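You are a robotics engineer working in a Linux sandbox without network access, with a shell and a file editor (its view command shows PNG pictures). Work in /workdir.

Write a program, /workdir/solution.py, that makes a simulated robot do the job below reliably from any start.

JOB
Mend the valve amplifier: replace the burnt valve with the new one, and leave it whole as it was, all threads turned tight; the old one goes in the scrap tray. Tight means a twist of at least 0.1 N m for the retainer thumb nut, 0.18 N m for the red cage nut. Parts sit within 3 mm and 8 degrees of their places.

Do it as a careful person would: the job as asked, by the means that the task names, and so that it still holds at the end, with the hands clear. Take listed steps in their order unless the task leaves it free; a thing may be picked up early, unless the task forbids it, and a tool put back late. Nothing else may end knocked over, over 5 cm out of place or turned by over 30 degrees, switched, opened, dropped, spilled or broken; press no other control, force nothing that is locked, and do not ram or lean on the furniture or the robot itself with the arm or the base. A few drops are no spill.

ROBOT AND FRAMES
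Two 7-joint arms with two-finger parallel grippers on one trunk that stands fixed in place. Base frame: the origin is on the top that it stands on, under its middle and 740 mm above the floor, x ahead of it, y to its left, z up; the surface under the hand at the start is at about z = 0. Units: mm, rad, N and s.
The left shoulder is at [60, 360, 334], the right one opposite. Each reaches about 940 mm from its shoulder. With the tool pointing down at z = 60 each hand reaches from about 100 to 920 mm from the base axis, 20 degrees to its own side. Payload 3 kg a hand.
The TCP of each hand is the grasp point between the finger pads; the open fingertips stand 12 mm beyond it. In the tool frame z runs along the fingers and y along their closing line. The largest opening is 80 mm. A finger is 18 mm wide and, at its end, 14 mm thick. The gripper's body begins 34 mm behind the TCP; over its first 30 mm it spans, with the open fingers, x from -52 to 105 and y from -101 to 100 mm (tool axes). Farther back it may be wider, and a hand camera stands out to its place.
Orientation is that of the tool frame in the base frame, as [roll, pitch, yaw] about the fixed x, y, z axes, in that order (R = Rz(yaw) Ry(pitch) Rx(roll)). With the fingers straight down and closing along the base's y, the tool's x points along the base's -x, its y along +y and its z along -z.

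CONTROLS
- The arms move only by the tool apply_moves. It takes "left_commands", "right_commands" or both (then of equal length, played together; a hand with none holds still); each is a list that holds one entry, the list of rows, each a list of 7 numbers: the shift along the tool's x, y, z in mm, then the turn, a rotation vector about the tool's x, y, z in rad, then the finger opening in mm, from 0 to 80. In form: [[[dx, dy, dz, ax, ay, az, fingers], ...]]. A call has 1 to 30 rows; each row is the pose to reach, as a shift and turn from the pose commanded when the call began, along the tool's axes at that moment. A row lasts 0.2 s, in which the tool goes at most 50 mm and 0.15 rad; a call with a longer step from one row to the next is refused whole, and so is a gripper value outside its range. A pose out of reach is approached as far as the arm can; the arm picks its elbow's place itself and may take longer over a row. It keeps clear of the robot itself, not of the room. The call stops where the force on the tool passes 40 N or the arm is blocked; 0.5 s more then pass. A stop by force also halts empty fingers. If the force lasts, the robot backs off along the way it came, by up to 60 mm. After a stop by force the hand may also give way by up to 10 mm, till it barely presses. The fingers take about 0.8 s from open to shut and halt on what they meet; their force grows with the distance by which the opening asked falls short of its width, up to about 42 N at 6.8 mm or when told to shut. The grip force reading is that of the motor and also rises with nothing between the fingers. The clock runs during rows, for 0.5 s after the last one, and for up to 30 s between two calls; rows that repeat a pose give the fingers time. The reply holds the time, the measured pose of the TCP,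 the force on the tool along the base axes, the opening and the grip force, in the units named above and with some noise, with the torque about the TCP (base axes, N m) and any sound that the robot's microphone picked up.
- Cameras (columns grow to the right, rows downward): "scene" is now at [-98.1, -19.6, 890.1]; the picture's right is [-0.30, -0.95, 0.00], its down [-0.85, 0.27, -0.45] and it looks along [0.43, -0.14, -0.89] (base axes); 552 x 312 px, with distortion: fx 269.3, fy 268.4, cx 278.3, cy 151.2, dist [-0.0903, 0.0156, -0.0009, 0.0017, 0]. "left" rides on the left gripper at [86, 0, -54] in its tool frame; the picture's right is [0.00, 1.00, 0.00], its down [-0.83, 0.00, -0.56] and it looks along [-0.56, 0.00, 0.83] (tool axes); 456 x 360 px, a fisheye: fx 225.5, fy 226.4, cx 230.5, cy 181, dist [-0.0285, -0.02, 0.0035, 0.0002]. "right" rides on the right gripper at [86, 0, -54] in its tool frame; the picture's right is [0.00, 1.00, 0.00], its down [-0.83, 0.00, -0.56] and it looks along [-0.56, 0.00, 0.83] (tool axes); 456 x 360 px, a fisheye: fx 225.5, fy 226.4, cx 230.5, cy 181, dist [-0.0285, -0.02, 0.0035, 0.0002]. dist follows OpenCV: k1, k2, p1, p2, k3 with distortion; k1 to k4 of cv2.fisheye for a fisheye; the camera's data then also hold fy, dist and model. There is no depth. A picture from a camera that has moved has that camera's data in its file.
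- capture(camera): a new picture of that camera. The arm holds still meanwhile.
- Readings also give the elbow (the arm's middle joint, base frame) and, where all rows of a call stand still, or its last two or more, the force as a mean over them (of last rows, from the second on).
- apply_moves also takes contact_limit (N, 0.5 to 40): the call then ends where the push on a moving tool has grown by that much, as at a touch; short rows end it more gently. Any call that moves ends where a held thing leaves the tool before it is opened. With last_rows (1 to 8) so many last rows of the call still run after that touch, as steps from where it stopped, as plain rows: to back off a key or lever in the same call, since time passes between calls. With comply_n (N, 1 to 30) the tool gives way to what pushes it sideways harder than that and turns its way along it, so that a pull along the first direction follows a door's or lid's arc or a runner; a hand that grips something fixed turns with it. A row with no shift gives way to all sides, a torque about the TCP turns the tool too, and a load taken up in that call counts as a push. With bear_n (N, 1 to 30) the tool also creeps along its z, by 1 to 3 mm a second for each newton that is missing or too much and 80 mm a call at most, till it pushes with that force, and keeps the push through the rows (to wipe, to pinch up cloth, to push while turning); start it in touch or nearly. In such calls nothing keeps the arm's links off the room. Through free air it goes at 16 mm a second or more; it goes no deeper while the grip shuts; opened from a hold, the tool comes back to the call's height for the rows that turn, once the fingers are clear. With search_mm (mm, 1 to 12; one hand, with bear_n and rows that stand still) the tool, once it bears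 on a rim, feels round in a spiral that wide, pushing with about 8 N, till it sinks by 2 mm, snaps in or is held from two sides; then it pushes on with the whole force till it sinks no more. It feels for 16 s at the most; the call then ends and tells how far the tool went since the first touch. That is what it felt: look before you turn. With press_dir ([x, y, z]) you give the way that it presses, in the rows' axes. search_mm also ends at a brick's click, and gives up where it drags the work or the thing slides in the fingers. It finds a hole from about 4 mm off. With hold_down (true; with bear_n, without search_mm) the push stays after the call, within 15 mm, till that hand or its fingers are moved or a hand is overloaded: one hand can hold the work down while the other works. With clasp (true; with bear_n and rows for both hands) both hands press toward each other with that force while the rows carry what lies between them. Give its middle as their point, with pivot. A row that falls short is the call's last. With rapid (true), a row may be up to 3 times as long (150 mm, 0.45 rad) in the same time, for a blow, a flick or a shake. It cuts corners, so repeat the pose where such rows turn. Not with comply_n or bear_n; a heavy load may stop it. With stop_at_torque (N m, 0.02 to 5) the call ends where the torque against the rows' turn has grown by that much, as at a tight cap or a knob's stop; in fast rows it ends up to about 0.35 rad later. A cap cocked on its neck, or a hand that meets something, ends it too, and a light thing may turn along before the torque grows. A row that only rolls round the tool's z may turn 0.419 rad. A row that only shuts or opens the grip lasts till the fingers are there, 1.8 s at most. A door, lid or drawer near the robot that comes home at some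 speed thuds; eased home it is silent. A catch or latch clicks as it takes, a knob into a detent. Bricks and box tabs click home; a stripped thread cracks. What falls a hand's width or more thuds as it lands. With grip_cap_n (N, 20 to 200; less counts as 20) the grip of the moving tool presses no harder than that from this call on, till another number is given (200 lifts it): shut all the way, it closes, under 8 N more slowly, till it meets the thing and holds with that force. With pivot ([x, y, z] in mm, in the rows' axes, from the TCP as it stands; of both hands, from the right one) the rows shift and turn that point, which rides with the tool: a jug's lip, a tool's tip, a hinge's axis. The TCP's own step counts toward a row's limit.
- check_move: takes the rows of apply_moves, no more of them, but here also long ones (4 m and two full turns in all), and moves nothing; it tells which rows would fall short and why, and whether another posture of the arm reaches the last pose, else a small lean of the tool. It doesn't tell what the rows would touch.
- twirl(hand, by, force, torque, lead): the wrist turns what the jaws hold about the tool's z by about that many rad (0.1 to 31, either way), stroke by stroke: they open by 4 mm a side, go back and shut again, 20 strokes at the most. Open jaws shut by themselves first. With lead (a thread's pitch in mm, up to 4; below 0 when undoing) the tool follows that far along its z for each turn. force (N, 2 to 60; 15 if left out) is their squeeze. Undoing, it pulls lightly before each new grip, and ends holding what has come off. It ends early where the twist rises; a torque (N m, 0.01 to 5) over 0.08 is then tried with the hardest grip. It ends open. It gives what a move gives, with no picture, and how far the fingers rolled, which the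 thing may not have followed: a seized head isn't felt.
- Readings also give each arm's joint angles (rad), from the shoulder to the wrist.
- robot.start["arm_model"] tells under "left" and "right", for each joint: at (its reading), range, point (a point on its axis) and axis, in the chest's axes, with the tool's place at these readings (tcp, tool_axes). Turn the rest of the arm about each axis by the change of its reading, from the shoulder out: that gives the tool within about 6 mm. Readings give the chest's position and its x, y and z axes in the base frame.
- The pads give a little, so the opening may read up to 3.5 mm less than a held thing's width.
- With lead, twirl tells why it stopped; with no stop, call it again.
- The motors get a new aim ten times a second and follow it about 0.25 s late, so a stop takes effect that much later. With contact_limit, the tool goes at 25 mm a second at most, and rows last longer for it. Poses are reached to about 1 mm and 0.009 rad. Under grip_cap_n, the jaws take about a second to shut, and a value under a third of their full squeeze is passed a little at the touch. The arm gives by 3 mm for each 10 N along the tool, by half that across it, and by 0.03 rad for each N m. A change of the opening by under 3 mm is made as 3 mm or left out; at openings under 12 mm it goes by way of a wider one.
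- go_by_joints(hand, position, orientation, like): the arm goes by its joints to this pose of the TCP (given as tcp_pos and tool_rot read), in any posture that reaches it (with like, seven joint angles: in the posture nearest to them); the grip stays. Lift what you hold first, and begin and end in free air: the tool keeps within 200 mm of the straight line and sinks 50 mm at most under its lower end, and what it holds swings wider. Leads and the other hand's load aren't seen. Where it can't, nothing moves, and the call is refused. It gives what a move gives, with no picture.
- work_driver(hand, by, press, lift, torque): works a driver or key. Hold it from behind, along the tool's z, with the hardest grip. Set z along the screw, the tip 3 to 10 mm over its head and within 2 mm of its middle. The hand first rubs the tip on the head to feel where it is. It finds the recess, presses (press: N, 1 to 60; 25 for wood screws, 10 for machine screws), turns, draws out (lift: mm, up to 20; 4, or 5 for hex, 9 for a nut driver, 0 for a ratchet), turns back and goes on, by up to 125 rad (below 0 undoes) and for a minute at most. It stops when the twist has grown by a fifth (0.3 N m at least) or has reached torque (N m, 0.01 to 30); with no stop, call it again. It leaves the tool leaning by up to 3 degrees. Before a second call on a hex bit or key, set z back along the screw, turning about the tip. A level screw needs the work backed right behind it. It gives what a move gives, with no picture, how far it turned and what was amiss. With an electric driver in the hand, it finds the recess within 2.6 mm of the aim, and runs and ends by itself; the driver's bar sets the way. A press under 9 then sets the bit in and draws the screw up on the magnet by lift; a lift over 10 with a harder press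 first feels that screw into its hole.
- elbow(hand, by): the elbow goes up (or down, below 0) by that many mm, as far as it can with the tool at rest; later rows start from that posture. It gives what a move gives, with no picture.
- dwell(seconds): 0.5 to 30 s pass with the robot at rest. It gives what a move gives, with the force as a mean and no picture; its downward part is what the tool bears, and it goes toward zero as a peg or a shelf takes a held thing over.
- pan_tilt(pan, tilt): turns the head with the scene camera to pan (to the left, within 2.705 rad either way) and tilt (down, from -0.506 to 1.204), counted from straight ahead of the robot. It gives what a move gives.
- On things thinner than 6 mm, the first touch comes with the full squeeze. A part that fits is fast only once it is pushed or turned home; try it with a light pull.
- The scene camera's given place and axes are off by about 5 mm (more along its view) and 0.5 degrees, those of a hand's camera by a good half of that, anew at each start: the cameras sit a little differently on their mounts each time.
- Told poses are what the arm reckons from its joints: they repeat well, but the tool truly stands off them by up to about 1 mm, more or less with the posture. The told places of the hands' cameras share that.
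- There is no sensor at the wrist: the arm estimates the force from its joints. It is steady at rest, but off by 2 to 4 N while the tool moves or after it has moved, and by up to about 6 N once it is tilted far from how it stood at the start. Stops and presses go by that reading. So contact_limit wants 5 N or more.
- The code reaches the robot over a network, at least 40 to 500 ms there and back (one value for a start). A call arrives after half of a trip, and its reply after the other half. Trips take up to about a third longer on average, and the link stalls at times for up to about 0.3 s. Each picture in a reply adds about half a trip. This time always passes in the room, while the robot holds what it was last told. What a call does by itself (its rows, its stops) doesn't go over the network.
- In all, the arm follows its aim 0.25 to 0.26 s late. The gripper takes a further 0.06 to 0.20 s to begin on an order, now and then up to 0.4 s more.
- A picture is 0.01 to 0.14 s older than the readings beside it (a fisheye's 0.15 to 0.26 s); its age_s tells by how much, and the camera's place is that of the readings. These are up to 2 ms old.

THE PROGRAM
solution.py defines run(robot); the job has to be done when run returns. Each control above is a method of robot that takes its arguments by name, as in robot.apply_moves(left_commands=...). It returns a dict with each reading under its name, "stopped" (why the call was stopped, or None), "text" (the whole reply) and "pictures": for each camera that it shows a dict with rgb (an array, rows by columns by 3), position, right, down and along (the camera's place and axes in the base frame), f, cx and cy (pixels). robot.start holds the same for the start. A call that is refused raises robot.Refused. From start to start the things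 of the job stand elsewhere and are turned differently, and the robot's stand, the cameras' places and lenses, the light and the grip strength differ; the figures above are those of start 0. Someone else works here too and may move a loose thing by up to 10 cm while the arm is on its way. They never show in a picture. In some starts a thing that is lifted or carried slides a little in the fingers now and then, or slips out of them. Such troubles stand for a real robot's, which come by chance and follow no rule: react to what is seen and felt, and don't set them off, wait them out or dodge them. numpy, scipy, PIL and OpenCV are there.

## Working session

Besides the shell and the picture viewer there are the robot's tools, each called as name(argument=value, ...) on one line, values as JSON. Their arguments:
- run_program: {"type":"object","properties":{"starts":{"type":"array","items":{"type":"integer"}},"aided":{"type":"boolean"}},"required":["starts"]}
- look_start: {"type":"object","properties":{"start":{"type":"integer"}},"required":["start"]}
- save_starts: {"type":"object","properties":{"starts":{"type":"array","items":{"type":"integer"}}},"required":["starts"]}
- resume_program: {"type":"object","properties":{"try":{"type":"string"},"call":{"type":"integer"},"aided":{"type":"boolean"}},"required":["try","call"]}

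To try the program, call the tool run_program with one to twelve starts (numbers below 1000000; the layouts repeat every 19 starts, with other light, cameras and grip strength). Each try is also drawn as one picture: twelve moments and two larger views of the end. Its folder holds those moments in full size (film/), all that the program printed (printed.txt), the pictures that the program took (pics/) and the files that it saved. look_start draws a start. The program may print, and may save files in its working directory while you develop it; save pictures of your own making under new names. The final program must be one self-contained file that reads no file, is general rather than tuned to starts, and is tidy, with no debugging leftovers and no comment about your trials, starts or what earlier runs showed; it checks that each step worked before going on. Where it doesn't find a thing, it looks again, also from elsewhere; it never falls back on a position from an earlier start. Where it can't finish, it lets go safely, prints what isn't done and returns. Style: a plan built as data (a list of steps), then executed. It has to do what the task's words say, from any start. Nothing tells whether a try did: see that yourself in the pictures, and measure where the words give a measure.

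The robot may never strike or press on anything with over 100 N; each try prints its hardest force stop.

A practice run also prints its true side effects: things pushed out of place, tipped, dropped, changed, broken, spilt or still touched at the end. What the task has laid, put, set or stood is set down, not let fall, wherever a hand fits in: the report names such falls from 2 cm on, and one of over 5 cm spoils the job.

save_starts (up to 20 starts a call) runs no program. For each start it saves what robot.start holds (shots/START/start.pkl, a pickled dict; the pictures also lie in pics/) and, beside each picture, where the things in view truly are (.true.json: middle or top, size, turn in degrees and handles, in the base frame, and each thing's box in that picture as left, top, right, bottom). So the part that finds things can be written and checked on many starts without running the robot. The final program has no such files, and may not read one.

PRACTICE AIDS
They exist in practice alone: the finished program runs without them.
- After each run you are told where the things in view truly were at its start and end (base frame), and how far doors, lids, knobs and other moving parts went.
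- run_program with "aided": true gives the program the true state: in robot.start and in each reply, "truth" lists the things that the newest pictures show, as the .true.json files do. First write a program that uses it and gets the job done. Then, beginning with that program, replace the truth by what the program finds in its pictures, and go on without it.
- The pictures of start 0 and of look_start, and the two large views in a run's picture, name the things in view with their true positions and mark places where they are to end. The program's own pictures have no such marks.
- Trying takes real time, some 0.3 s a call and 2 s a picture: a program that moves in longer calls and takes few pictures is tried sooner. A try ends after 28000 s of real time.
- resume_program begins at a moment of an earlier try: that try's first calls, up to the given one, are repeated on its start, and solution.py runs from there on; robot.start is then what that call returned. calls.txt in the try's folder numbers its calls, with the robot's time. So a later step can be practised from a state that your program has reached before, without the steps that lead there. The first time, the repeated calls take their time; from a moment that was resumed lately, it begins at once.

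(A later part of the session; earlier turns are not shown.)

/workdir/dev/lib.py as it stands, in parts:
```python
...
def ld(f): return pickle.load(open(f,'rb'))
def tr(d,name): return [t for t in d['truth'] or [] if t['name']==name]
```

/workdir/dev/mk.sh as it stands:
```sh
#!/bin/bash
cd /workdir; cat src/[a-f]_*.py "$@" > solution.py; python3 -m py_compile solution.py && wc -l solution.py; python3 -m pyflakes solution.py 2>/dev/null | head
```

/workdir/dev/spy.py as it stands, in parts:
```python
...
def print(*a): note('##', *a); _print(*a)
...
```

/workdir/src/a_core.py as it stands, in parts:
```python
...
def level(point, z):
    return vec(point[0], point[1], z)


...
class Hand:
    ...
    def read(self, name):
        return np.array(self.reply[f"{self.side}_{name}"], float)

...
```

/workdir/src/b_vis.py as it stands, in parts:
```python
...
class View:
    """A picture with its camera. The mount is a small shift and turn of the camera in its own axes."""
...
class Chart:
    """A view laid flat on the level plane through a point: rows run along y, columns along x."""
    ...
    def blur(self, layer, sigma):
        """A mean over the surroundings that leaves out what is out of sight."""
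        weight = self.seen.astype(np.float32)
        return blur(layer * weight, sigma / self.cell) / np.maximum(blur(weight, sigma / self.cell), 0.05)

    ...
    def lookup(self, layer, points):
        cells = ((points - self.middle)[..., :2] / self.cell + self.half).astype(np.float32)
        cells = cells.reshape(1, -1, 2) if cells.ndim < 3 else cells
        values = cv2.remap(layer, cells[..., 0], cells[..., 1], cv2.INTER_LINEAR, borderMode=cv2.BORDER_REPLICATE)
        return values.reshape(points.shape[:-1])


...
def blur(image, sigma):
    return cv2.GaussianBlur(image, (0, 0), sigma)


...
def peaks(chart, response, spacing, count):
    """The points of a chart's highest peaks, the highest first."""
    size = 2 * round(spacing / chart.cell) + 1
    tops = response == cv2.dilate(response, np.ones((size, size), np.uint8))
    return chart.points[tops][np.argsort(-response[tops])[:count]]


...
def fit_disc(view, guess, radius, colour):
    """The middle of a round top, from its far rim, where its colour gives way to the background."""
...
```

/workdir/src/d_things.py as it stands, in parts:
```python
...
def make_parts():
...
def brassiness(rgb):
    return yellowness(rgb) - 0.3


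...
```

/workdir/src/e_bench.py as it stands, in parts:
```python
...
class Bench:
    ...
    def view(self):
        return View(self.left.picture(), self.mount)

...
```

```bash
cd /workdir && cat src/f_job.py
```

```text
# ---------------------------------------------------------------- the work

class Job(Bench):
    """The steps. Each one can be begun again after a mishap, from the state that things are then in."""

    SOCKET_YAW = rad(-52)           # the hand's yaw at the socket, between the studs and clear of the post
    MEETING = vec(450, 0, 400)      # the tips of a valve's pins while it changes hands
    UPRIGHT = np.array([UP, (-1, 0, 0), (0, -1, 0)]).T
    HOLDER_AXES = np.array([-UP, (-1, 0, 0), (0, 1, 0)]).T
    HOLDER_JOINTS = [0.63, -0.26, -0.14, 2.61, 1.92, 1.2, -2.43]
    GIVER_JOINTS = {1: [0.24, -0.44, -0.05, 2.7, 1.68, 1.4, 0.86], -1: [0.31, -0.44, -0.12, 2.7, 1.67, 1.38, -2.28]}
    ABOVE_MEETING = (MEETING + vec(0, 150, 130), pointing_down(math.pi), [0.5, -0.3, 0, 2.0, 0, 1.45, -2.6])

    def __init__(self, robot):
        super().__init__(robot)
        self.load = None            # the part or valve that is being carried
        self.side_grip = None       # how the left hand holds a valve, unless from the top

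    # ---- taking and setting down

    def close_on(self, thing, position, width, squeeze):
        """From a pose just short of a thing, go in carefully and grip it."""
        hand = self.left
        hand.settle(hand.aim, hand.aim_axes)
        if hand.feel(position, step=3.5) and np.linalg.norm(hand.pos - position) > 2.5:
            hand.go(position, step=2.5, contact_limit=6)
            if np.linalg.norm(hand.pos - position) > 2.5:
                raise Trouble(f"the fingers meet something on their way to the {thing.name}")
        if not hand.grip(width, squeeze):
            raise Trouble(f"the {thing.name} is not between the fingers")

    def lift(self, thing, height):
        self.load = thing
        self.left.go(self.left.aim + UP * height, step=5)

    def release(self, gap, retreat):
        self.left.resync()
        self.left.fingers(gap)
        self.load = None
        self.left.back_off(retreat, step=12)

    def park(self, part):
        """Stand the part in the hand on a free place of the table."""
        hand = self.left
        for _ in range(3):
            spot, yaw = self.free_spot(part.parking, part.size, part)
            self.move(level(spot, part.standing + 25), pointing_down(yaw), part.standing)
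            hand.feel(level(spot, part.standing - 1.5))
            if hand.pos[2] < part.standing + 12:
                part.lying = level(spot, part.height), yaw
                self.release(part.gap, part.top + 25)
                return
            self.room[apart(self.table.points, spot) < 40] = 0
        raise Trouble(f"there is no free place for the {part.name}")

    def take(self, part):
        """Pick a part up from the table, after a last look that it is still there."""
        hand = self.left
        for _ in range(3):
            self.locate(part)
            place, yaw = part.lying
            position, obstacles = level(place, part.standing), self.obstacles(but=part)
            ways = [pointing_down(way) for way in part.hand_yaws(yaw) if hand.can_turn_to(way, place)]
            axes = max(ways, key=lambda way: min(12, clearance(position, way, part.gap, obstacles)))
            hand.opening = part.gap
            self.move(level(place, part.height + 20), axes)
            if any(apart(seen, place) < 5 for seen, _ in self.sight(part, self.view(), place, 12, rad(4))):
                break
        self.close_on(part, position, part.size[1], part.squeeze)
        self.lift(part, 25)

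    def lower_onto(self, goal, axes, hanging, press):
        """Lower the load onto a post or into a socket. Returns whether it had to feel for the way."""
        hand = self.left
        self.move(level(goal, max(goal[2] + 22, 160 + hanging)), axes, hanging)
        hand.settle(level(goal, hand.aim[2]), axes)
        if not hand.feel(goal + UP * 20, step=5):
            hand.settle(goal + UP * 20, axes)
        hand.feel(goal - UP * 1.5)
        if hand.pos[2] < goal[2] + 2.5:
            return False
        hand.play([[0] * 7] * 3, bear_n=press, search_mm=4)
        return True

    # ---- cage and retainer

    def lift_off(self, name):
        cover = self.parts[name]
        if not cover.lying:
            self.left.opening = cover.gap
            self.move(self.at(0, cover.seat, 195), pointing_down(self.yaw - rad(90)))
            self.close_on(cover, self.at(0, cover.seat, cover.seated), cover.size[1], cover.squeeze)
            self.lift(cover, 40)
            self.park(cover)
        self.locate(cover)

    def put_back(self, name):
        cover = self.parts[name]
        self.take(cover)
        self.lower_onto(self.at(0, cover.seat, cover.seated), pointing_down(self.yaw - rad(90)), cover.standing + 20, 7)
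        if self.left.pos[2] > cover.seated + 4:
            raise Trouble(f"the {name} does not go down into its place")
        cover.lying = None
        self.release(cover.gap, 50)

    # ---- nuts

    def sweep(self, nut):
        low, high = self.left.yaw_range(self.at(0, nut.seat))
        return (max(low, self.yaw + nut.sweep[0]), min(high, self.yaw + nut.sweep[1])) if nut.sweep else (low, high)

    def grip_on_thread(self, nut, yaw, squeeze):
        top = self.centre_on(nut)
        self.left.opening = nut.gap
        self.move(top + UP * 20, pointing_down(yaw))
        self.close_on(nut, top - UP * nut.top, nut.size[1], squeeze)

    def turn_nut(self, nut, start, end, squeeze):
        self.left.stroke(start, end, nut.gap, nut.seated + nut.pitch * max(0, nut.undone) / TURN, squeeze)
        if not self.left.holds(nut.size[1]):
            raise Trouble(f"the {nut.name} is not between the fingers")
        nut.undone += end - start

    def comes_up(self):
        """Pull lightly on the nut in the fingers. If its thread holds it, ease off again."""
        hand = self.left
        start, goal = hand.aim, hand.pos + UP * 3.5
        hand.go(start + UP * 3.5)
        if hand.pos[2] > goal[2] - 1.3 and not hand.feel(start + UP * 12):
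            return True
        hand.go(start)
        return False

    def undo(self, name):
        nut = self.parts[name]
        if not nut.lying:
            low, high = self.sweep(nut)
            self.grip_on_thread(nut, low, nut.squeeze)
            while not (nut.undone > 4.5 * TURN and self.comes_up()):
                if nut.undone > 10 * TURN:
                    nut.undone = 0.0
                    raise Trouble(f"the {name} does not come off")
                self.turn_nut(nut, low, high, nut.squeeze if nut.undone else HARDEST)
            self.left.carried_width = nut.size[1]
            self.lift(nut, 10)
            self.park(nut)
        self.locate(nut)

    def start_thread(self, nut):
        hand, (_, high) = self.left, self.sweep(nut)
        self.take(nut)
        goal = self.at(0, nut.seat, nut.seated + nut.pitch * nut.undone / TURN)
        felt_about = self.lower_onto(goal, pointing_down(high), nut.standing, 6)
        if not (felt_about and hand.pos[2] < goal[2] + 2):
            hand.go(hand.pos - UP * 1.5)
            hand.roll_to(high - rad(110))
            if self.comes_up():
                raise Trouble(f"the {nut.name} does not take its thread")
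            nut.undone -= rad(110)
        nut.lying = None
        self.release(nut.gap, 25)

    def do_up(self, name):
        """Run a nut down with a light grip until it meets its seat, then tighten it by short turns."""
        hand, nut = self.left, self.parts[name]
        if nut.lying:
            self.start_thread(nut)
        low, high = self.sweep(nut)
        self.grip_on_thread(nut, high, 20)
        while nut.undone > 0.85 * TURN:
            self.turn_nut(nut, high, max(low, high - nut.undone + 0.8 * TURN), 20)
        start = min(high, self.yaw - rad(55))
        while True:
            self.turn_nut(nut, start, start - 1.0, 20)
            if hand.let_go_twist(nut.gap) > 0.05:
                break
            if nut.undone < -2 * TURN:
                nut.undone = 0.0
                raise Trouble(f"the {name} does not meet its seat")
        for count, angle in enumerate(itertools.islice(itertools.cycle((0.2, 0.3, 0.4, 0.5)), 16)):
            self.turn_nut(nut, start, start - angle, HARDEST)
            if hand.let_go_twist(nut.gap) > (1.45 if count < 8 else 1.2) * nut.tight:
                nut.undone = 0.0
                hand.back_off(30)
                return
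        raise Trouble(f"the {name} does not come tight")

    # ---- valves

    def first_reached(self, valve, grips):
        """The first of the grips that the wrist and the arm allow, with the pose just short of it."""
        poses = [(grip, *grip.pose(*valve.frame())) for grip in grips]
        poses = [pose for pose in poses if self.left.can_turn_to(swing_and_yaw(pose[2])[1], pose[1])]
        for grip, position, axes in poses[:10]:
            route = self.left.route(position, axes, self.safe_height(position, TIP))
            if self.left.reaches(route):
                return grip
        return None

    def approach_valve(self, valve, grip):
        position, axes = grip.pose(*valve.frame())
        self.left.opening = grip.gap
        self.move(position - (36 - grip.short) * axes[:, 2], axes)
        return position

    def draw_out(self, valve, obstacles):
        """Pinch a hemmed-in valve high up and draw it along the table into the open."""
        hand = self.left
        pinches = (side_grips(valve, obstacles, (23,), (0, 10, 15, 19.5), 1.5)
                   + side_grips(valve, obstacles, (50, 64), (10, 14, 17), 1.5))
        pinch = self.first_reached(valve, pinches)
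        shifts = ways_out(valve, pinch, obstacles) if pinch else []
        if not shifts:
            raise Trouble(f"there is no room for the fingers at the {valve.name}")
        position = self.approach_valve(valve, pinch)
        hand.settle(hand.aim, hand.aim_axes)
        hand.feel(position)
        hand.fingers(0, grip_cap_n=20)
        hand.go(position + UP * 1.5)
        hand.feel(position + shifts[0] + UP * 1.5, step=4, limit=10)
        hand.go(hand.pos - UP * 1.5)
        valve.lying = valve.lying[0] + level(hand.pos - position, 0), valve.lying[1]
        self.release(pinch.gap, 30)

    def pick_up(self, valve):
        """Take a lying valve by its glass from the side, and change to a grip from its top."""
        for _ in range(4):
            obstacles = self.locate_valve(valve)
            grip = self.first_reached(valve, side_grips(valve, obstacles, (55, 50, 60, 65), (0,), 2.5))
            if grip:
                break
            self.draw_out(valve, obstacles)
        else:
            raise Trouble(f"the {valve.name} does not come into the open")
        self.close_on(valve, self.approach_valve(valve, grip), GLASS, 30)
        self.side_grip = grip
        self.lift(valve, 30)
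        self.move(self.MEETING + vec(0, 150, 70), pointing_down(rad(-90)), 45)
        square = SideGrip(grip.along, grip.side, 0, 0, grip.short).pose(self.MEETING + vec(0, 90, 0), self.UPRIGHT)
        self.left.swing_to(*square, self.GIVER_JOINTS[grip.side])
        self.right.fingers(52)
        self.right.swing_to(self.MEETING + vec(0, -60, BASE_GRIP), self.HOLDER_AXES, self.HOLDER_JOINTS)
        self.left.settle(*SideGrip(grip.along, grip.side, grip.pitch, 0, grip.short).pose(self.MEETING, self.UPRIGHT))
        self.hold_base()
        self.left.fingers(44)
        self.side_grip = None
        self.left.back_off(40, step=15)
        self.left.go(*square)
        self.left.swing_to(*self.ABOVE_MEETING)
        self.take_from_top(rad(-180))

    def hold_base(self):
        self.right.settle(self.MEETING + vec(0, -32, BASE_GRIP), self.HOLDER_AXES)
        self.right.feel(self.MEETING + vec(0, -4, BASE_GRIP), step=4)
        if not self.right.grip(BASE, 30):
            raise Trouble("the right hand misses the valve's base")

    def take_from_top(self, yaw):
        """The left hand takes the upright valve from the right one, which then draws back."""
        position = self.MEETING + UP * TOP_GRIP
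        self.left.opening = 42
        self.left.travel(position + UP * 34, pointing_down(yaw), 0)
        self.close_on(self.load, position, GLASS, HARDEST)
        self.right.fingers(52)
        self.right.back_off(45, step=15)

    def mark_seen_by_left(self):
        """The mark's heading, counted from the left hand's yaw, as that hand's camera shows it."""
        mark = find_mark(self.view(), self.left.pos - UP * TOP_GRIP, rad(70))
        return None if mark is None else wrap(mark - self.left.yaw)

    def mark_seen_by_right(self):
        low, high = self.left.yaw_range(self.MEETING)
        for yaw in np.linspace(low, high, 6):
            self.left.roll_to(yaw)
            mark = find_mark(View(self.right.picture()), self.MEETING, rad(48))
            if mark is not None:
                return wrap(mark - yaw)
        return None

    def turn_mark(self):
        """Change the grip until the mark will face the amplifier's front. Returns the hand's yaw for that."""
        hand, wanted = self.left, math.pi - self.SOCKET_YAW
        low, high = hand.yaw_range(self.MEETING)
        for _ in range(4):
            mark = self.mark_seen_by_left()
            if mark is not None and abs(wrap(mark - wanted)) < rad(13):
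                return self.yaw + math.pi - mark
            mark = self.mark_seen_by_right() if mark is None else mark
            if mark is None:
                mark = wanted + rad(100)
            facing = min((rad(90), rad(-90)), key=lambda way: abs(wrap(way - mark - (low + high) / 2)))
            hand.roll_to(wrap(facing - mark, (low + high) / 2))
            self.hold_base()
            hand.fingers(42)
            hand.back_off(34, step=12)
            self.take_from_top(facing - wanted)
        raise Trouble("the valve's mark is not found")

    def rest_right(self):
        if self.right.pos[1] > -300:
            self.right.go(level(self.MEETING + vec(0, -130, 0), self.right.aim[2]))
            self.right.swing_to(*self.RIGHT_REST)

    def lay_down(self, valve, floor):
        """Lay a valve that is held from its top: slanted far over, pins first."""
        hand, slant, obstacles, poses = self.left, rad(54), self.obstacles(), []
        for yaw in np.radians(np.arange(-30, 121, 10)):
            position = (floor + (TOP_GRIP * math.sin(slant) - 38) * heading(yaw)
                        + (TOP_GRIP * math.cos(slant) + 7) * UP)
            axes = pointing_down(yaw, slant)
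            room = (min(30, clearance(position, axes, 44, obstacles[obstacles[:, 2] > 35]))
                    + 3 * min(3, clearance(position, axes, 44, obstacles)))
            poses.append((room - abs(yaw - rad(45)), yaw, position, axes))
        for _, yaw, position, axes in sorted(poses, key=lambda pose: -pose[0]):
            if self.can_move(position, axes, TOP_GRIP + 40):
                break
        else:
            raise Trouble(f"the arm cannot lay the {valve.name} down")
        self.move(position + UP * 45, axes, TOP_GRIP + 40)
        hand.feel(position - UP * 5, limit=6)
        if hand.pos[2] > position[2] + 14:
            raise Trouble(f"the {valve.name} meets something on its way down")
        valve.lying = level(floor, 15), yaw
        self.release(44, 35)
        hand.go(level(hand.aim, 300))

    def scrap_burnt_valve(self):
        valve = self.burnt
        if not valve.lying:
            self.left.opening = 42
            self.move(self.at(0, SOCKET, 175), pointing_down(self.yaw + self.SOCKET_YAW))
            self.close_on(valve, self.at(0, SOCKET, SOCKET_GRIP), GLASS, HARDEST)
            self.lift(valve, 35)
        elif apart(valve.lying[0], self.tray) > 35:
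            self.pick_up(valve)
            self.rest_right()
        if self.load:
            self.locate_tray(TOP_GRIP)
            self.lay_down(valve, self.tray)
        self.locate_valve(valve)
        if apart(valve.lying[0], self.tray) > 35:
            raise Trouble("the burnt valve lies beside the tray")

    def fit_new_valve(self):
        hand, goal = self.left, self.at(0, SOCKET, SOCKET_GRIP)
        self.pick_up(self.new)
        yaw = self.turn_mark()
        self.rest_right()
        for twist in (0, rad(9), rad(-9)):
            self.lower_onto(goal + UP, pointing_down(yaw + twist), TOP_GRIP, 10)
            if hand.pos[2] < goal[2] + 7:
                hand.play([[0] * 7] * 8, bear_n=30)
                if "snap" in hand.reply["text"] or hand.pos[2] < goal[2] + 0.5:
                    self.new.lying = None
                    self.release(42, 55)
                    return
            hand.go(goal + UP * 40, step=8)
        raise Trouble("the new valve does not go into the socket")

    # ---- mishaps

    def lay_flat(self, hand, valve, grip):
        """Lay a valve that is held from the side back where it lay."""
        position, axes = grip.pose(*valve.frame())
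        hand.travel(position + UP * 40, axes, 340)
        hand.feel(position - UP * 2)
        hand.fingers(grip.gap)
        hand.back_off(40)

    def free_hands(self):
        """Set down what is held, or note where it fell, and draw back."""
        left, right, load = self.left, self.right, self.load
        if load and not (left.carried_width or right.carried_width):
            fell = left.pos
            seat = self.at(0, getattr(load, "seat", SOCKET))
            in_place = apart(fell, seat) < 8 and load is not self.new
            load.lying = None if in_place else (fell, load.lying[1] if load.lying else left.yaw)
        if not left.carried_width:
            left.fingers(min(80, left.read("grip_width") + 12))
            left.back_off(30, step=10)
        if not right.carried_width and right.pos[1] > -300:
            right.fingers(52)
            self.rest_right()
        if left.axes[2, 2] > -0.55 and left.pos[2] > 350:
            left.go(level(self.MEETING + vec(0, 100, 0), left.aim[2]))
            left.swing_to(*self.ABOVE_MEETING)
        if isinstance(load, Part) and left.carried_width:
            self.park(load)
        elif left.carried_width and self.side_grip:
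            self.lay_flat(left, load, self.side_grip)
        elif left.carried_width and load:
            self.lay_down(load, self.free_spot((150, 470, 0), (85, 32))[0])
        elif right.carried_width:
            left.travel(*self.ABOVE_MEETING[:2], 0)
            right.swing_to(*self.RIGHT_REST)
            self.lay_flat(right, load, SideGrip(BASE_GRIP, -1, 0, 0, 4))
            right.travel(*self.RIGHT_REST[:2], 400)
        elif left.carried_width:
            self.release(left.read("grip_width") + 12, 30)
        self.load = self.side_grip = None

    def draw_back(self):
        self.left.go(level(self.left.aim, max(self.left.aim[2], 330)))

    def attempt(self, step, *names):
        """Do a step, and after a mishap do it again. Returns whether it was done."""
        for _ in range(4):
            try:
                step(self, *names)
                return True
            except (Trouble, self.robot.Refused) as mishap:
                print(f"Mishap: {mishap}.")
            for _ in range(2):
                try:
                    self.free_hands()
                    break
                except (Trouble, self.robot.Refused) as mishap:
                    print(f"Mishap while freeing the hands: {mishap}.")
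        return False


PLAN = [
    ("find the amplifier", Job.find_amplifier),
    ("find the scrap tray and room for the parts", Job.look_round),
    ("undo the red cage nut", Job.undo, "red cage nut"),
    ("lift off the cage", Job.lift_off, "cage"),
    ("find the thumb nuts", Job.square_up),
    ("undo the outer thumb nut", Job.undo, "outer thumb nut"),
    ("undo the inner thumb nut", Job.undo, "inner thumb nut"),
    ("lift off the retainer", Job.lift_off, "retainer"),
    ("lay the burnt valve in the scrap tray", Job.scrap_burnt_valve),
    ("plug in the new valve", Job.fit_new_valve),
    ("put the retainer back", Job.put_back, "retainer"),
    ("tighten the outer thumb nut", Job.do_up, "outer thumb nut"),
    ("tighten the inner thumb nut", Job.do_up, "inner thumb nut"),
    ("find the thumb nuts again", Job.square_up),
    ("put the cage back", Job.put_back, "cage"),
    ("tighten the red cage nut", Job.do_up, "red cage nut"),
    ("take the hands clear", Job.draw_back),
]


def run(robot):
    job = Job(robot)
    for number, (_, step, *names) in enumerate(PLAN):
        if not job.attempt(step, *names):
            job.attempt(Job.draw_back)
            print("Not done: " + "; ".join(title for title, *_ in PLAN[number:-1]) + ".")
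            return
    print("The amplifier is mended.")
```

```bash
cd /workdir && cat dev/spy.py dev/x1.py dev/lib.py dev/t14.py
```

```text
# ---- development only
import os as _os, pickle as _pickle, time as _time, sys as _sys, traceback as _tb
_run, _print, _JOB, _TRUTH = run, print, [None], {}
_LOG = open('log.txt', 'w', buffering=1)
def note(*a): _print(*a, file=_LOG)
def print(*a): note('##', *a); _print(*a)
def _where():
    f, names = _sys._getframe(2), []
    while f:
        n = f.f_code.co_name
        if f.f_code.co_filename == _run.__code__.co_filename and n not in ('play', 'follow', 'run', 'attempt', 'view', 'picture', 'call', '<genexpr>', '<lambda>', 'go'): names.append(n)
        f = f.f_back
    return '.'.join(names[::-1])
def _tell(things):
    return [(t['name'].replace('retainer thumb ', '').replace('valve ', ''), [round(c, 1) for c in t['centre']], round(t['yaw']), t['tilt']) for t in things or [] if 'yaw' in t and 'centre' in t and t['name'] in ('valve cage', 'new valve', 'burnt valve', 'red cage nut', 'retainer thumb nut', 'valve retainer', 'valve holding block', 'valve amplifier', 'leaflet')]
class Spy:
    def __init__(s, robot): s.r, s.start, s.Refused, s.n, s.t = robot, robot.start, robot.Refused, 0, 0
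    def __getattr__(s, name):
        def call(**kw):
            w = _where(); s.n += 1
            try: r = getattr(s.r, name)(**kw)
            except s.Refused as e: note(s.n, w, name, 'REFUSED', e); raise
            if name == 'capture':
                pic = r['pictures'][kw['camera']]; J = _JOB[0]
                for t in r.get('truth') or []: _TRUTH[t['name']] = t
                _pickle.dump({'pic': pic, 'truth': r.get('truth'), 'mount': J.mount, 'where': w, 'post': J.post, 'yaw': J.yaw, 'tcp': J.left.pos, 'axes': J.left.axes}, open('c%04d.pkl' % s.n, 'wb'))
                note(s.n, w, 'PIC', kw['camera'], np.round(pic['position']).tolist()); note('      TRUE', _tell(r.get('truth')))
            elif name == 'check_move':
                if 'short' in r['text']: note(s.n, w, 'CHECK', r['text'][:160])
            else:
                h = 'right' if 'right_commands' in kw or kw.get('hand') == 'right' else 'left'
                ax = Rotation.from_euler('xyz', r[h + '_tool_rot']).as_matrix(); sw, yw = swing_and_yaw(ax)
                opt = {k: v for k, v in kw.items() if 'commands' not in k and k not in ('position', 'orientation', 'like', 'hand')}
                note(s.n, 't%.0f' % r['t'], w, h[0].upper(), r[h + '_tcp_pos'], 'yaw %.0f tilt %.0f' % (math.degrees(yw), math.degrees(np.linalg.norm(sw))), 'F', r[h + '_force'], 'Tz', r[h + '_wrist_torque'][2], 'w', r[h + '_grip_width'], r[h + '_grasp_force'], opt or '', ('STOP ' + r['stopped'][:110]) if r['stopped'] else '', ('HEARD ' + str(r['heard'])) if r.get('heard') else '')
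            return r
        return call
def _watch(owner, name, show):
    inner = getattr(owner, name) if owner else globals()[name]
    def outer(*a, **k):
        out = inner(*a, **k); note('   >', name, show(out, *a)); return out
    setattr(owner, name, outer) if owner else globals().__setitem__(name, outer)
_r = lambda v: None if v is None else np.round(v, 1).tolist()
_watch(None, 'calibrate', lambda o, *a: (_r(o[0][:3]), _r(np.degrees(o[0][3:]) * 10), _r(o[1])))
_watch(None, 'match_outline', lambda o, *a: (_r(o[0]), _r(math.degrees(o[1])), round(o[2], 2)))
_watch(Nut, 'sightings', lambda o, s, *a: (s.name, [_r(p) for p, _ in o]))
_watch(None, 'find_tray', lambda o, *a: o and _r(o[0]))
_watch(None, 'find_mark', lambda o, *a: None if o is None else round(math.degrees(o)))
_watch(Hand, 'let_go_twist', lambda o, *a: round(o, 3))
_watch(Job, 'first_reached', lambda o, s, v, g: (len(g), o and (o.along, o.side, round(math.degrees(o.pitch)), round(math.degrees(o.lean)), round(o.short, 1))))
_watch(None, 'ways_out', lambda o, *a: [_r(s) for s in o[:3]])
_watch(Job, 'square_up', lambda o, s: (_r(s.post), _r(math.degrees(s.yaw))))
def run(robot):
    init = Job.__init__
    def keep(self, r): init(self, r); _JOB[0] = self
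    Job.__init__ = keep
    if 'prepare' in globals(): prepare()
    t0 = _time.time()
    try: _run(Spy(robot))
    except Exception: note(_tb.format_exc()); _print('CRASH', _tb.format_exc()[-300:])
    note('real', round(_time.time() - t0))
def prepare():
    inner = Bench.sight_valve
    def sight_valve(self, valve, view, around, reach):
        m, a, s = inner(self, valve, view, around, reach)
        t = _TRUTH.get(valve.name)
        if t:
            c, az = level(t['centre'], 15), rad(t['yaw'] + 88)
            if apart(c, around) < reach * 1.3:
                if apart(c, m) > 6 or abs(wrap(a - az)) > rad(10) or s < 0.39:
                    note('   > OVERRIDE', _r(m), _r(c), round(s, 2)); return c, az, 0.6
            else: return m, a, 0.0
        return m, a, s
    Bench.sight_valve = sight_valve
import glob,pickle,sys,time,json
for _f in sorted(glob.glob('/workdir/src/[a-f]_*.py')): exec(compile(open(_f).read(),_f,'exec'))
def ld(f): return pickle.load(open(f,'rb'))
def tr(d,name): return [t for t in d['truth'] or [] if t['name']==name]
exec(open('/workdir/dev/lib.py').read())
for s in range(19):
    d=ld(f'shots/{s}/start.pkl'); T=[t for t in json.load(open(f'shots/{s}/pics/000_scene.true.json'))['things'] if t['name']=='red cage nut']
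    g=red_spots(View(d['pictures']['scene']))
    print(s,[int(apart(p,np.array(T[0]['centre']))) for p in g] if T else ('hidden',g[:,:2].tolist()),end=' | ')
M=ld('dev/mounts011.pkl'); P=make_parts()
for s in range(6):
    ds=[ld(f'runs/011_start{s}/{n}.pkl') for n in ('s0','cal0','cal1','cal2','cal3','cal4')]
    N=np.array(tr(ds[1],'red cage nut')[0]['centre'])
    m,c=calibrate([d['pic'] for d in ds],P['red cage nut'],level(N+[3,2,0],178))
    print('\n',s,np.round(m-M[s],2)[:3],np.round(c-N,1)[:2],end=' ')
    v=View(ds[0]['pic'],m); print('cage',[round(math.degrees(y),1) for p,y in P['cage'].sightings(v,level(c,161),6,rad(-90),rad(80))],end=' ')
    d=ld(f'runs/011_start{s}/in0.pkl'); print('nuts',[np.round(p-N,1)[:2].tolist() for p,_ in P['outer thumb nut'].sightings(View(d['pic'],m),level(N+[0,-65,0],149),110)],end=' ')
    print('tray',(find_tray(View(d['pic'],m),N+[30,260,0],100) or [None])[0],end=' ')
    for n in ('old_up','socket'):
        d=ld(f'runs/011_start{s}/{n}.pkl'); a=find_mark(View(d['pic'],m),np.array(d['last']['left_tcp_pos'])-UP*69,rad(70)); print('mark',a and round(math.degrees(wrap(a,3))),end=' ')
    p,y,sc=match_outline(View(d['pic'],m),SOCKET_OUTLINE,level(N+[0,-65,0],54),20,[0],0.6); print('sock',np.round(p-N,1)[:2],round(sc,2),end='')
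```

```bash
cd /workdir && cat > dev/t15.py <<'EOF'
exec(open('/workdir/dev/lib.py').read())
M=ld('dev/mounts011.pkl'); P=make_parts(); nut=P['outer thumb nut']
ims=[]
for s in range(6):
    d1=ld(f'runs/011_start{s}/cal0.pkl'); N=np.array(tr(d1,'red cage nut')[0]['centre'])
    d=ld(f'runs/011_start{s}/in0.pkl'); view=View(d['pic'],M[s]); around=level(N+[0,-65,0],149)
    chart = Chart(view, around, 110 + 2 * nut.radius, 1.2)
    tint = nut.tint(chart.rgb); core = blur(tint, 0.5 * nut.radius / chart.cell)
    print(s, 'eye',np.round(view.eye-N))
    for g in peaks(chart, core - blur(tint, 1.5 * nut.radius / chart.cell), nut.radius, 6):
        side = nut.height * level(g - view.eye, 0) / (view.eye - g)[2]
        m,sound=fit_disc(view,g+0.4*side,nut.radius,nut.colour)
        print('   ',np.round(g-N)[:2],round(float(chart.lookup(core,g[None])[0]),2),np.round(m-N,1)[:2],round(sound,2))
    ims.append(chart.rgb.astype(np.uint8))
from PIL import Image
Image.fromarray(np.vstack([np.hstack(ims[:3]),np.hstack(ims[3:])])).resize((1290,860)).save('dev/o.png')
EOF
python3 dev/t15.py
```

```text
0 eye [-85. -61. 114.]
    [-41.  63.] 0.3 [-32.9  55.7] 0.04
    [  0. -34.] 0.32 [  0.8 -33.4] 1.0
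    [ -1. -94.] 0.3 [  0.4 -94.9] 1.0
    [ -29. -142.] 0.06 [ -28.7 -141.8] 0.62
    [ -29. -126.] 0.04 [ -28.4 -124.2] 0.5
    [ -80. -184.] 0.04 [ -81.3 -188.3] 0.42
1 eye [-85. -65. 113.]
    [ -1. -36.] 0.34 [ -0.5 -35.9] 1.0
    [ -4. -96.] 0.25 [ -0.3 -97.4] 1.0
    [ -80. -190.] 0.08 [ -79.9 -192.9] 0.5
    [  22. -185.] 0.03 [  19.5 -189.2] 0.48
    [ -53. -132.] -0.01 [ -53.2 -129.8] 0.52
    [   4. -189.] 0.08 [   0.9 -185.4] 0.31
2 eye [-85. -63. 120.]
    [ -1. -34.] 0.31 [  0.6 -33.5] 1.0
    [ -1. -95.] 0.27 [  0.9 -95.3] 1.0
    [-59.  63.] 0.25 [-65.8  56.8] 0.06
    [-16.  63.] 0.2 [-9.7 63.4] 0.23
    [ -80. -193.] 0.1 [ -80.2 -193.9] 0.4
    [  26. -189.] 0.02 [  22.9 -192.8] 0.44
3 eye [-86. -65. 114.]
    [ -1. -35.] 0.3 [ -0.1 -35.4] 1.0
    [ -1. -96.] 0.26 [ -0.1 -96.7] 1.0
    [ -28. -145.] 0.0 [ -28.3 -144.7] 0.58
    [ -80. -187.] 0.02 [ -80.1 -192. ] 0.44
    [ -29. -129.] -0.01 [ -28.5 -125.8] 0.48
    [ -44. -127.] -0.03 [ -45.7 -129.2] 0.38
4 eye [-86. -66. 116.]
    [ -1. -35.] 0.31 [  0.3 -34.2] 1.0
    [ -2. -95.] 0.28 [ -0.1 -95.7] 1.0
    [ 4. 63.] 0.31 [11.4 59.1] 0.27
    [ -82. -190.] 0.1 [ -82.6 -192.3] 0.4
    [ -29. -130.] 0.07 [ -29.3 -127.1] 0.44
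    [ -44. -129.] 0.06 [ -47.1 -129.9] 0.31
5 eye [-81. -67. 111.]
    [ -1. -36.] 0.34 [  0.1 -35.9] 0.9
    [-24.  63.] 0.36 [-25.3  55. ] 0.06
    [ -2. -96.] 0.25 [  0.7 -97.7] 1.0
    [ -78. -190.] 0.13 [ -77.2 -193.2] 0.46
    [  24. -186.] 0.04 [  21.4 -190.1] 0.48
    [ -26. -145.] 0.06 [ -27.  -145.6] 0.58
```

View /workdir/dev/o.png

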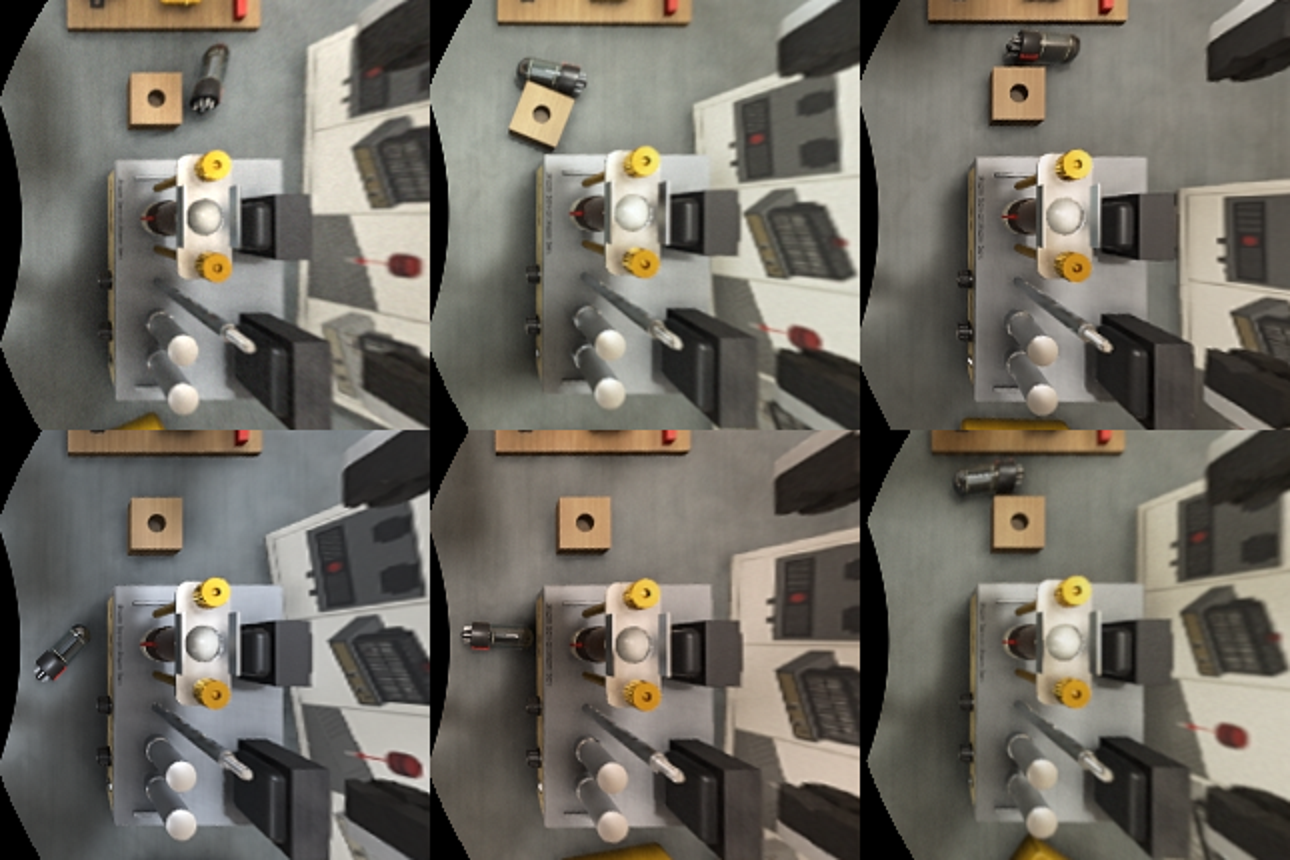

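```bash
cd /workdir && sed -i 's/return yellowness(rgb) - 0.3$/return yellowness(rgb) - 0.2/' src/d_things.py && dev/mk.sh dev/spy.py dev/x1.py
```

```text
1500 solution.py
```

run_program(starts=[0], aided=true)

```text
start 0: the program ran to its end; ended at 388 s after 176 calls; force stops 0; side effects: va holder was pushed out of place; va amp was pushed out of place; picture: runs/013_start0/film.png
truly, at the start (base frame, mm): valve cage middle [304.0, -88.0, 107.0], turned -90.0 degrees; new valve middle [383.0, -320.0, 15.0], turned -158.0 degrees; red cage nut middle [304.0, -88.0, 170.0], turned -90.0 degrees; burnt valve middle [304.0, -153.0, 96.0], turned -90.0 degrees; scrap top [283.0, 161.0, 4.0], turned -114.0 degrees; leaflet middle [599.0, -154.0, 133.0], turned -87.0 degrees; valve amplifier middle [349.0, -90.0, 87.0], turned -90.0 degrees; red bar magnet middle [421.0, -433.0, 13.0], turned -90.0 degrees; valve holding block middle [316.0, -295.0, 11.0], turned -90.0 degrees; brass base plate middle [348.0, -485.0, 31.0], turned -90.0 degrees
truly, at the end (base frame, mm): valve retainer middle [293.0, -213.0, 139.0], turned -159.0 degrees; valve cage middle [574.0, 452.0, 55.0], turned 0.0 degrees; new valve middle [352.0, -373.0, 15.0], turned -97.0 degrees; retainer thumb nut middle [323.0, -201.0, 142.0], turned 25.0 degrees; retainer thumb nut middle [265.0, -223.0, 144.0], turned -58.0 degrees; red cage nut middle [444.0, 322.0, 9.0], turned -107.0 degrees; burnt valve middle [294.0, -212.0, 96.0], turned -160.0 degrees; scrap top [283.0, 161.0, 4.0], turned -114.0 degrees; valve amplifier middle [368.0, -232.0, 87.0], turned -160.0 degrees; valve amplifier tone knob middle [340.0, -141.0, 32.0], turned to 0.0 degrees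 (shut 0.0, open 300.0); valve amplifier volume knob middle [394.0, -121.0, 32.0], turned to 0.0 degrees (shut 0.0, open 300.0); valve holding block middle [238.0, -343.0, 11.0], turned -68.0 degrees; pickup cover middle [248.0, -485.0, 25.0], turned -90.0 degrees; leaflet middle [640.0, -161.0, 133.0], turned -94.0 degrees; brass base plate middle [348.0, -485.0, 31.0], turned -90.0 degrees; red bar magnet middle [421.0, -433.0, 13.0], turned -90.0 degrees
truly, parts that move: valve amplifier tone knob turns from 0 (shut) to 300 (open) degrees: 0 at the start, 0 to 0 on the way, 0 at the end; valve amplifier volume knob turns from 0 (shut) to 300 (open) degrees: 0 at the start, 0 to 0 on the way, 0 at the end
Mishap: the left hand lost what it held.
Mishap: stopped in row 11 (left hand): the held thing left the tool; the commanded pose is now the measured one.
Mishap: the fingers meet something on their way to the outer thumb nut.
Mishap: the fingers meet something on their way to the outer thumb nut.
Mishap: the fingers meet something on their way to the outer thumb nut.
Not done: undo the outer thumb nut; undo the inner thumb nut; lift off the retainer; lay the burnt valve in the scrap tray; plug in the new valve; put the retainer back; tighten the outer thumb nut; tighten the inner thumb nut; find the thumb nuts again; put the cage back; tighten the red cage nut.
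```

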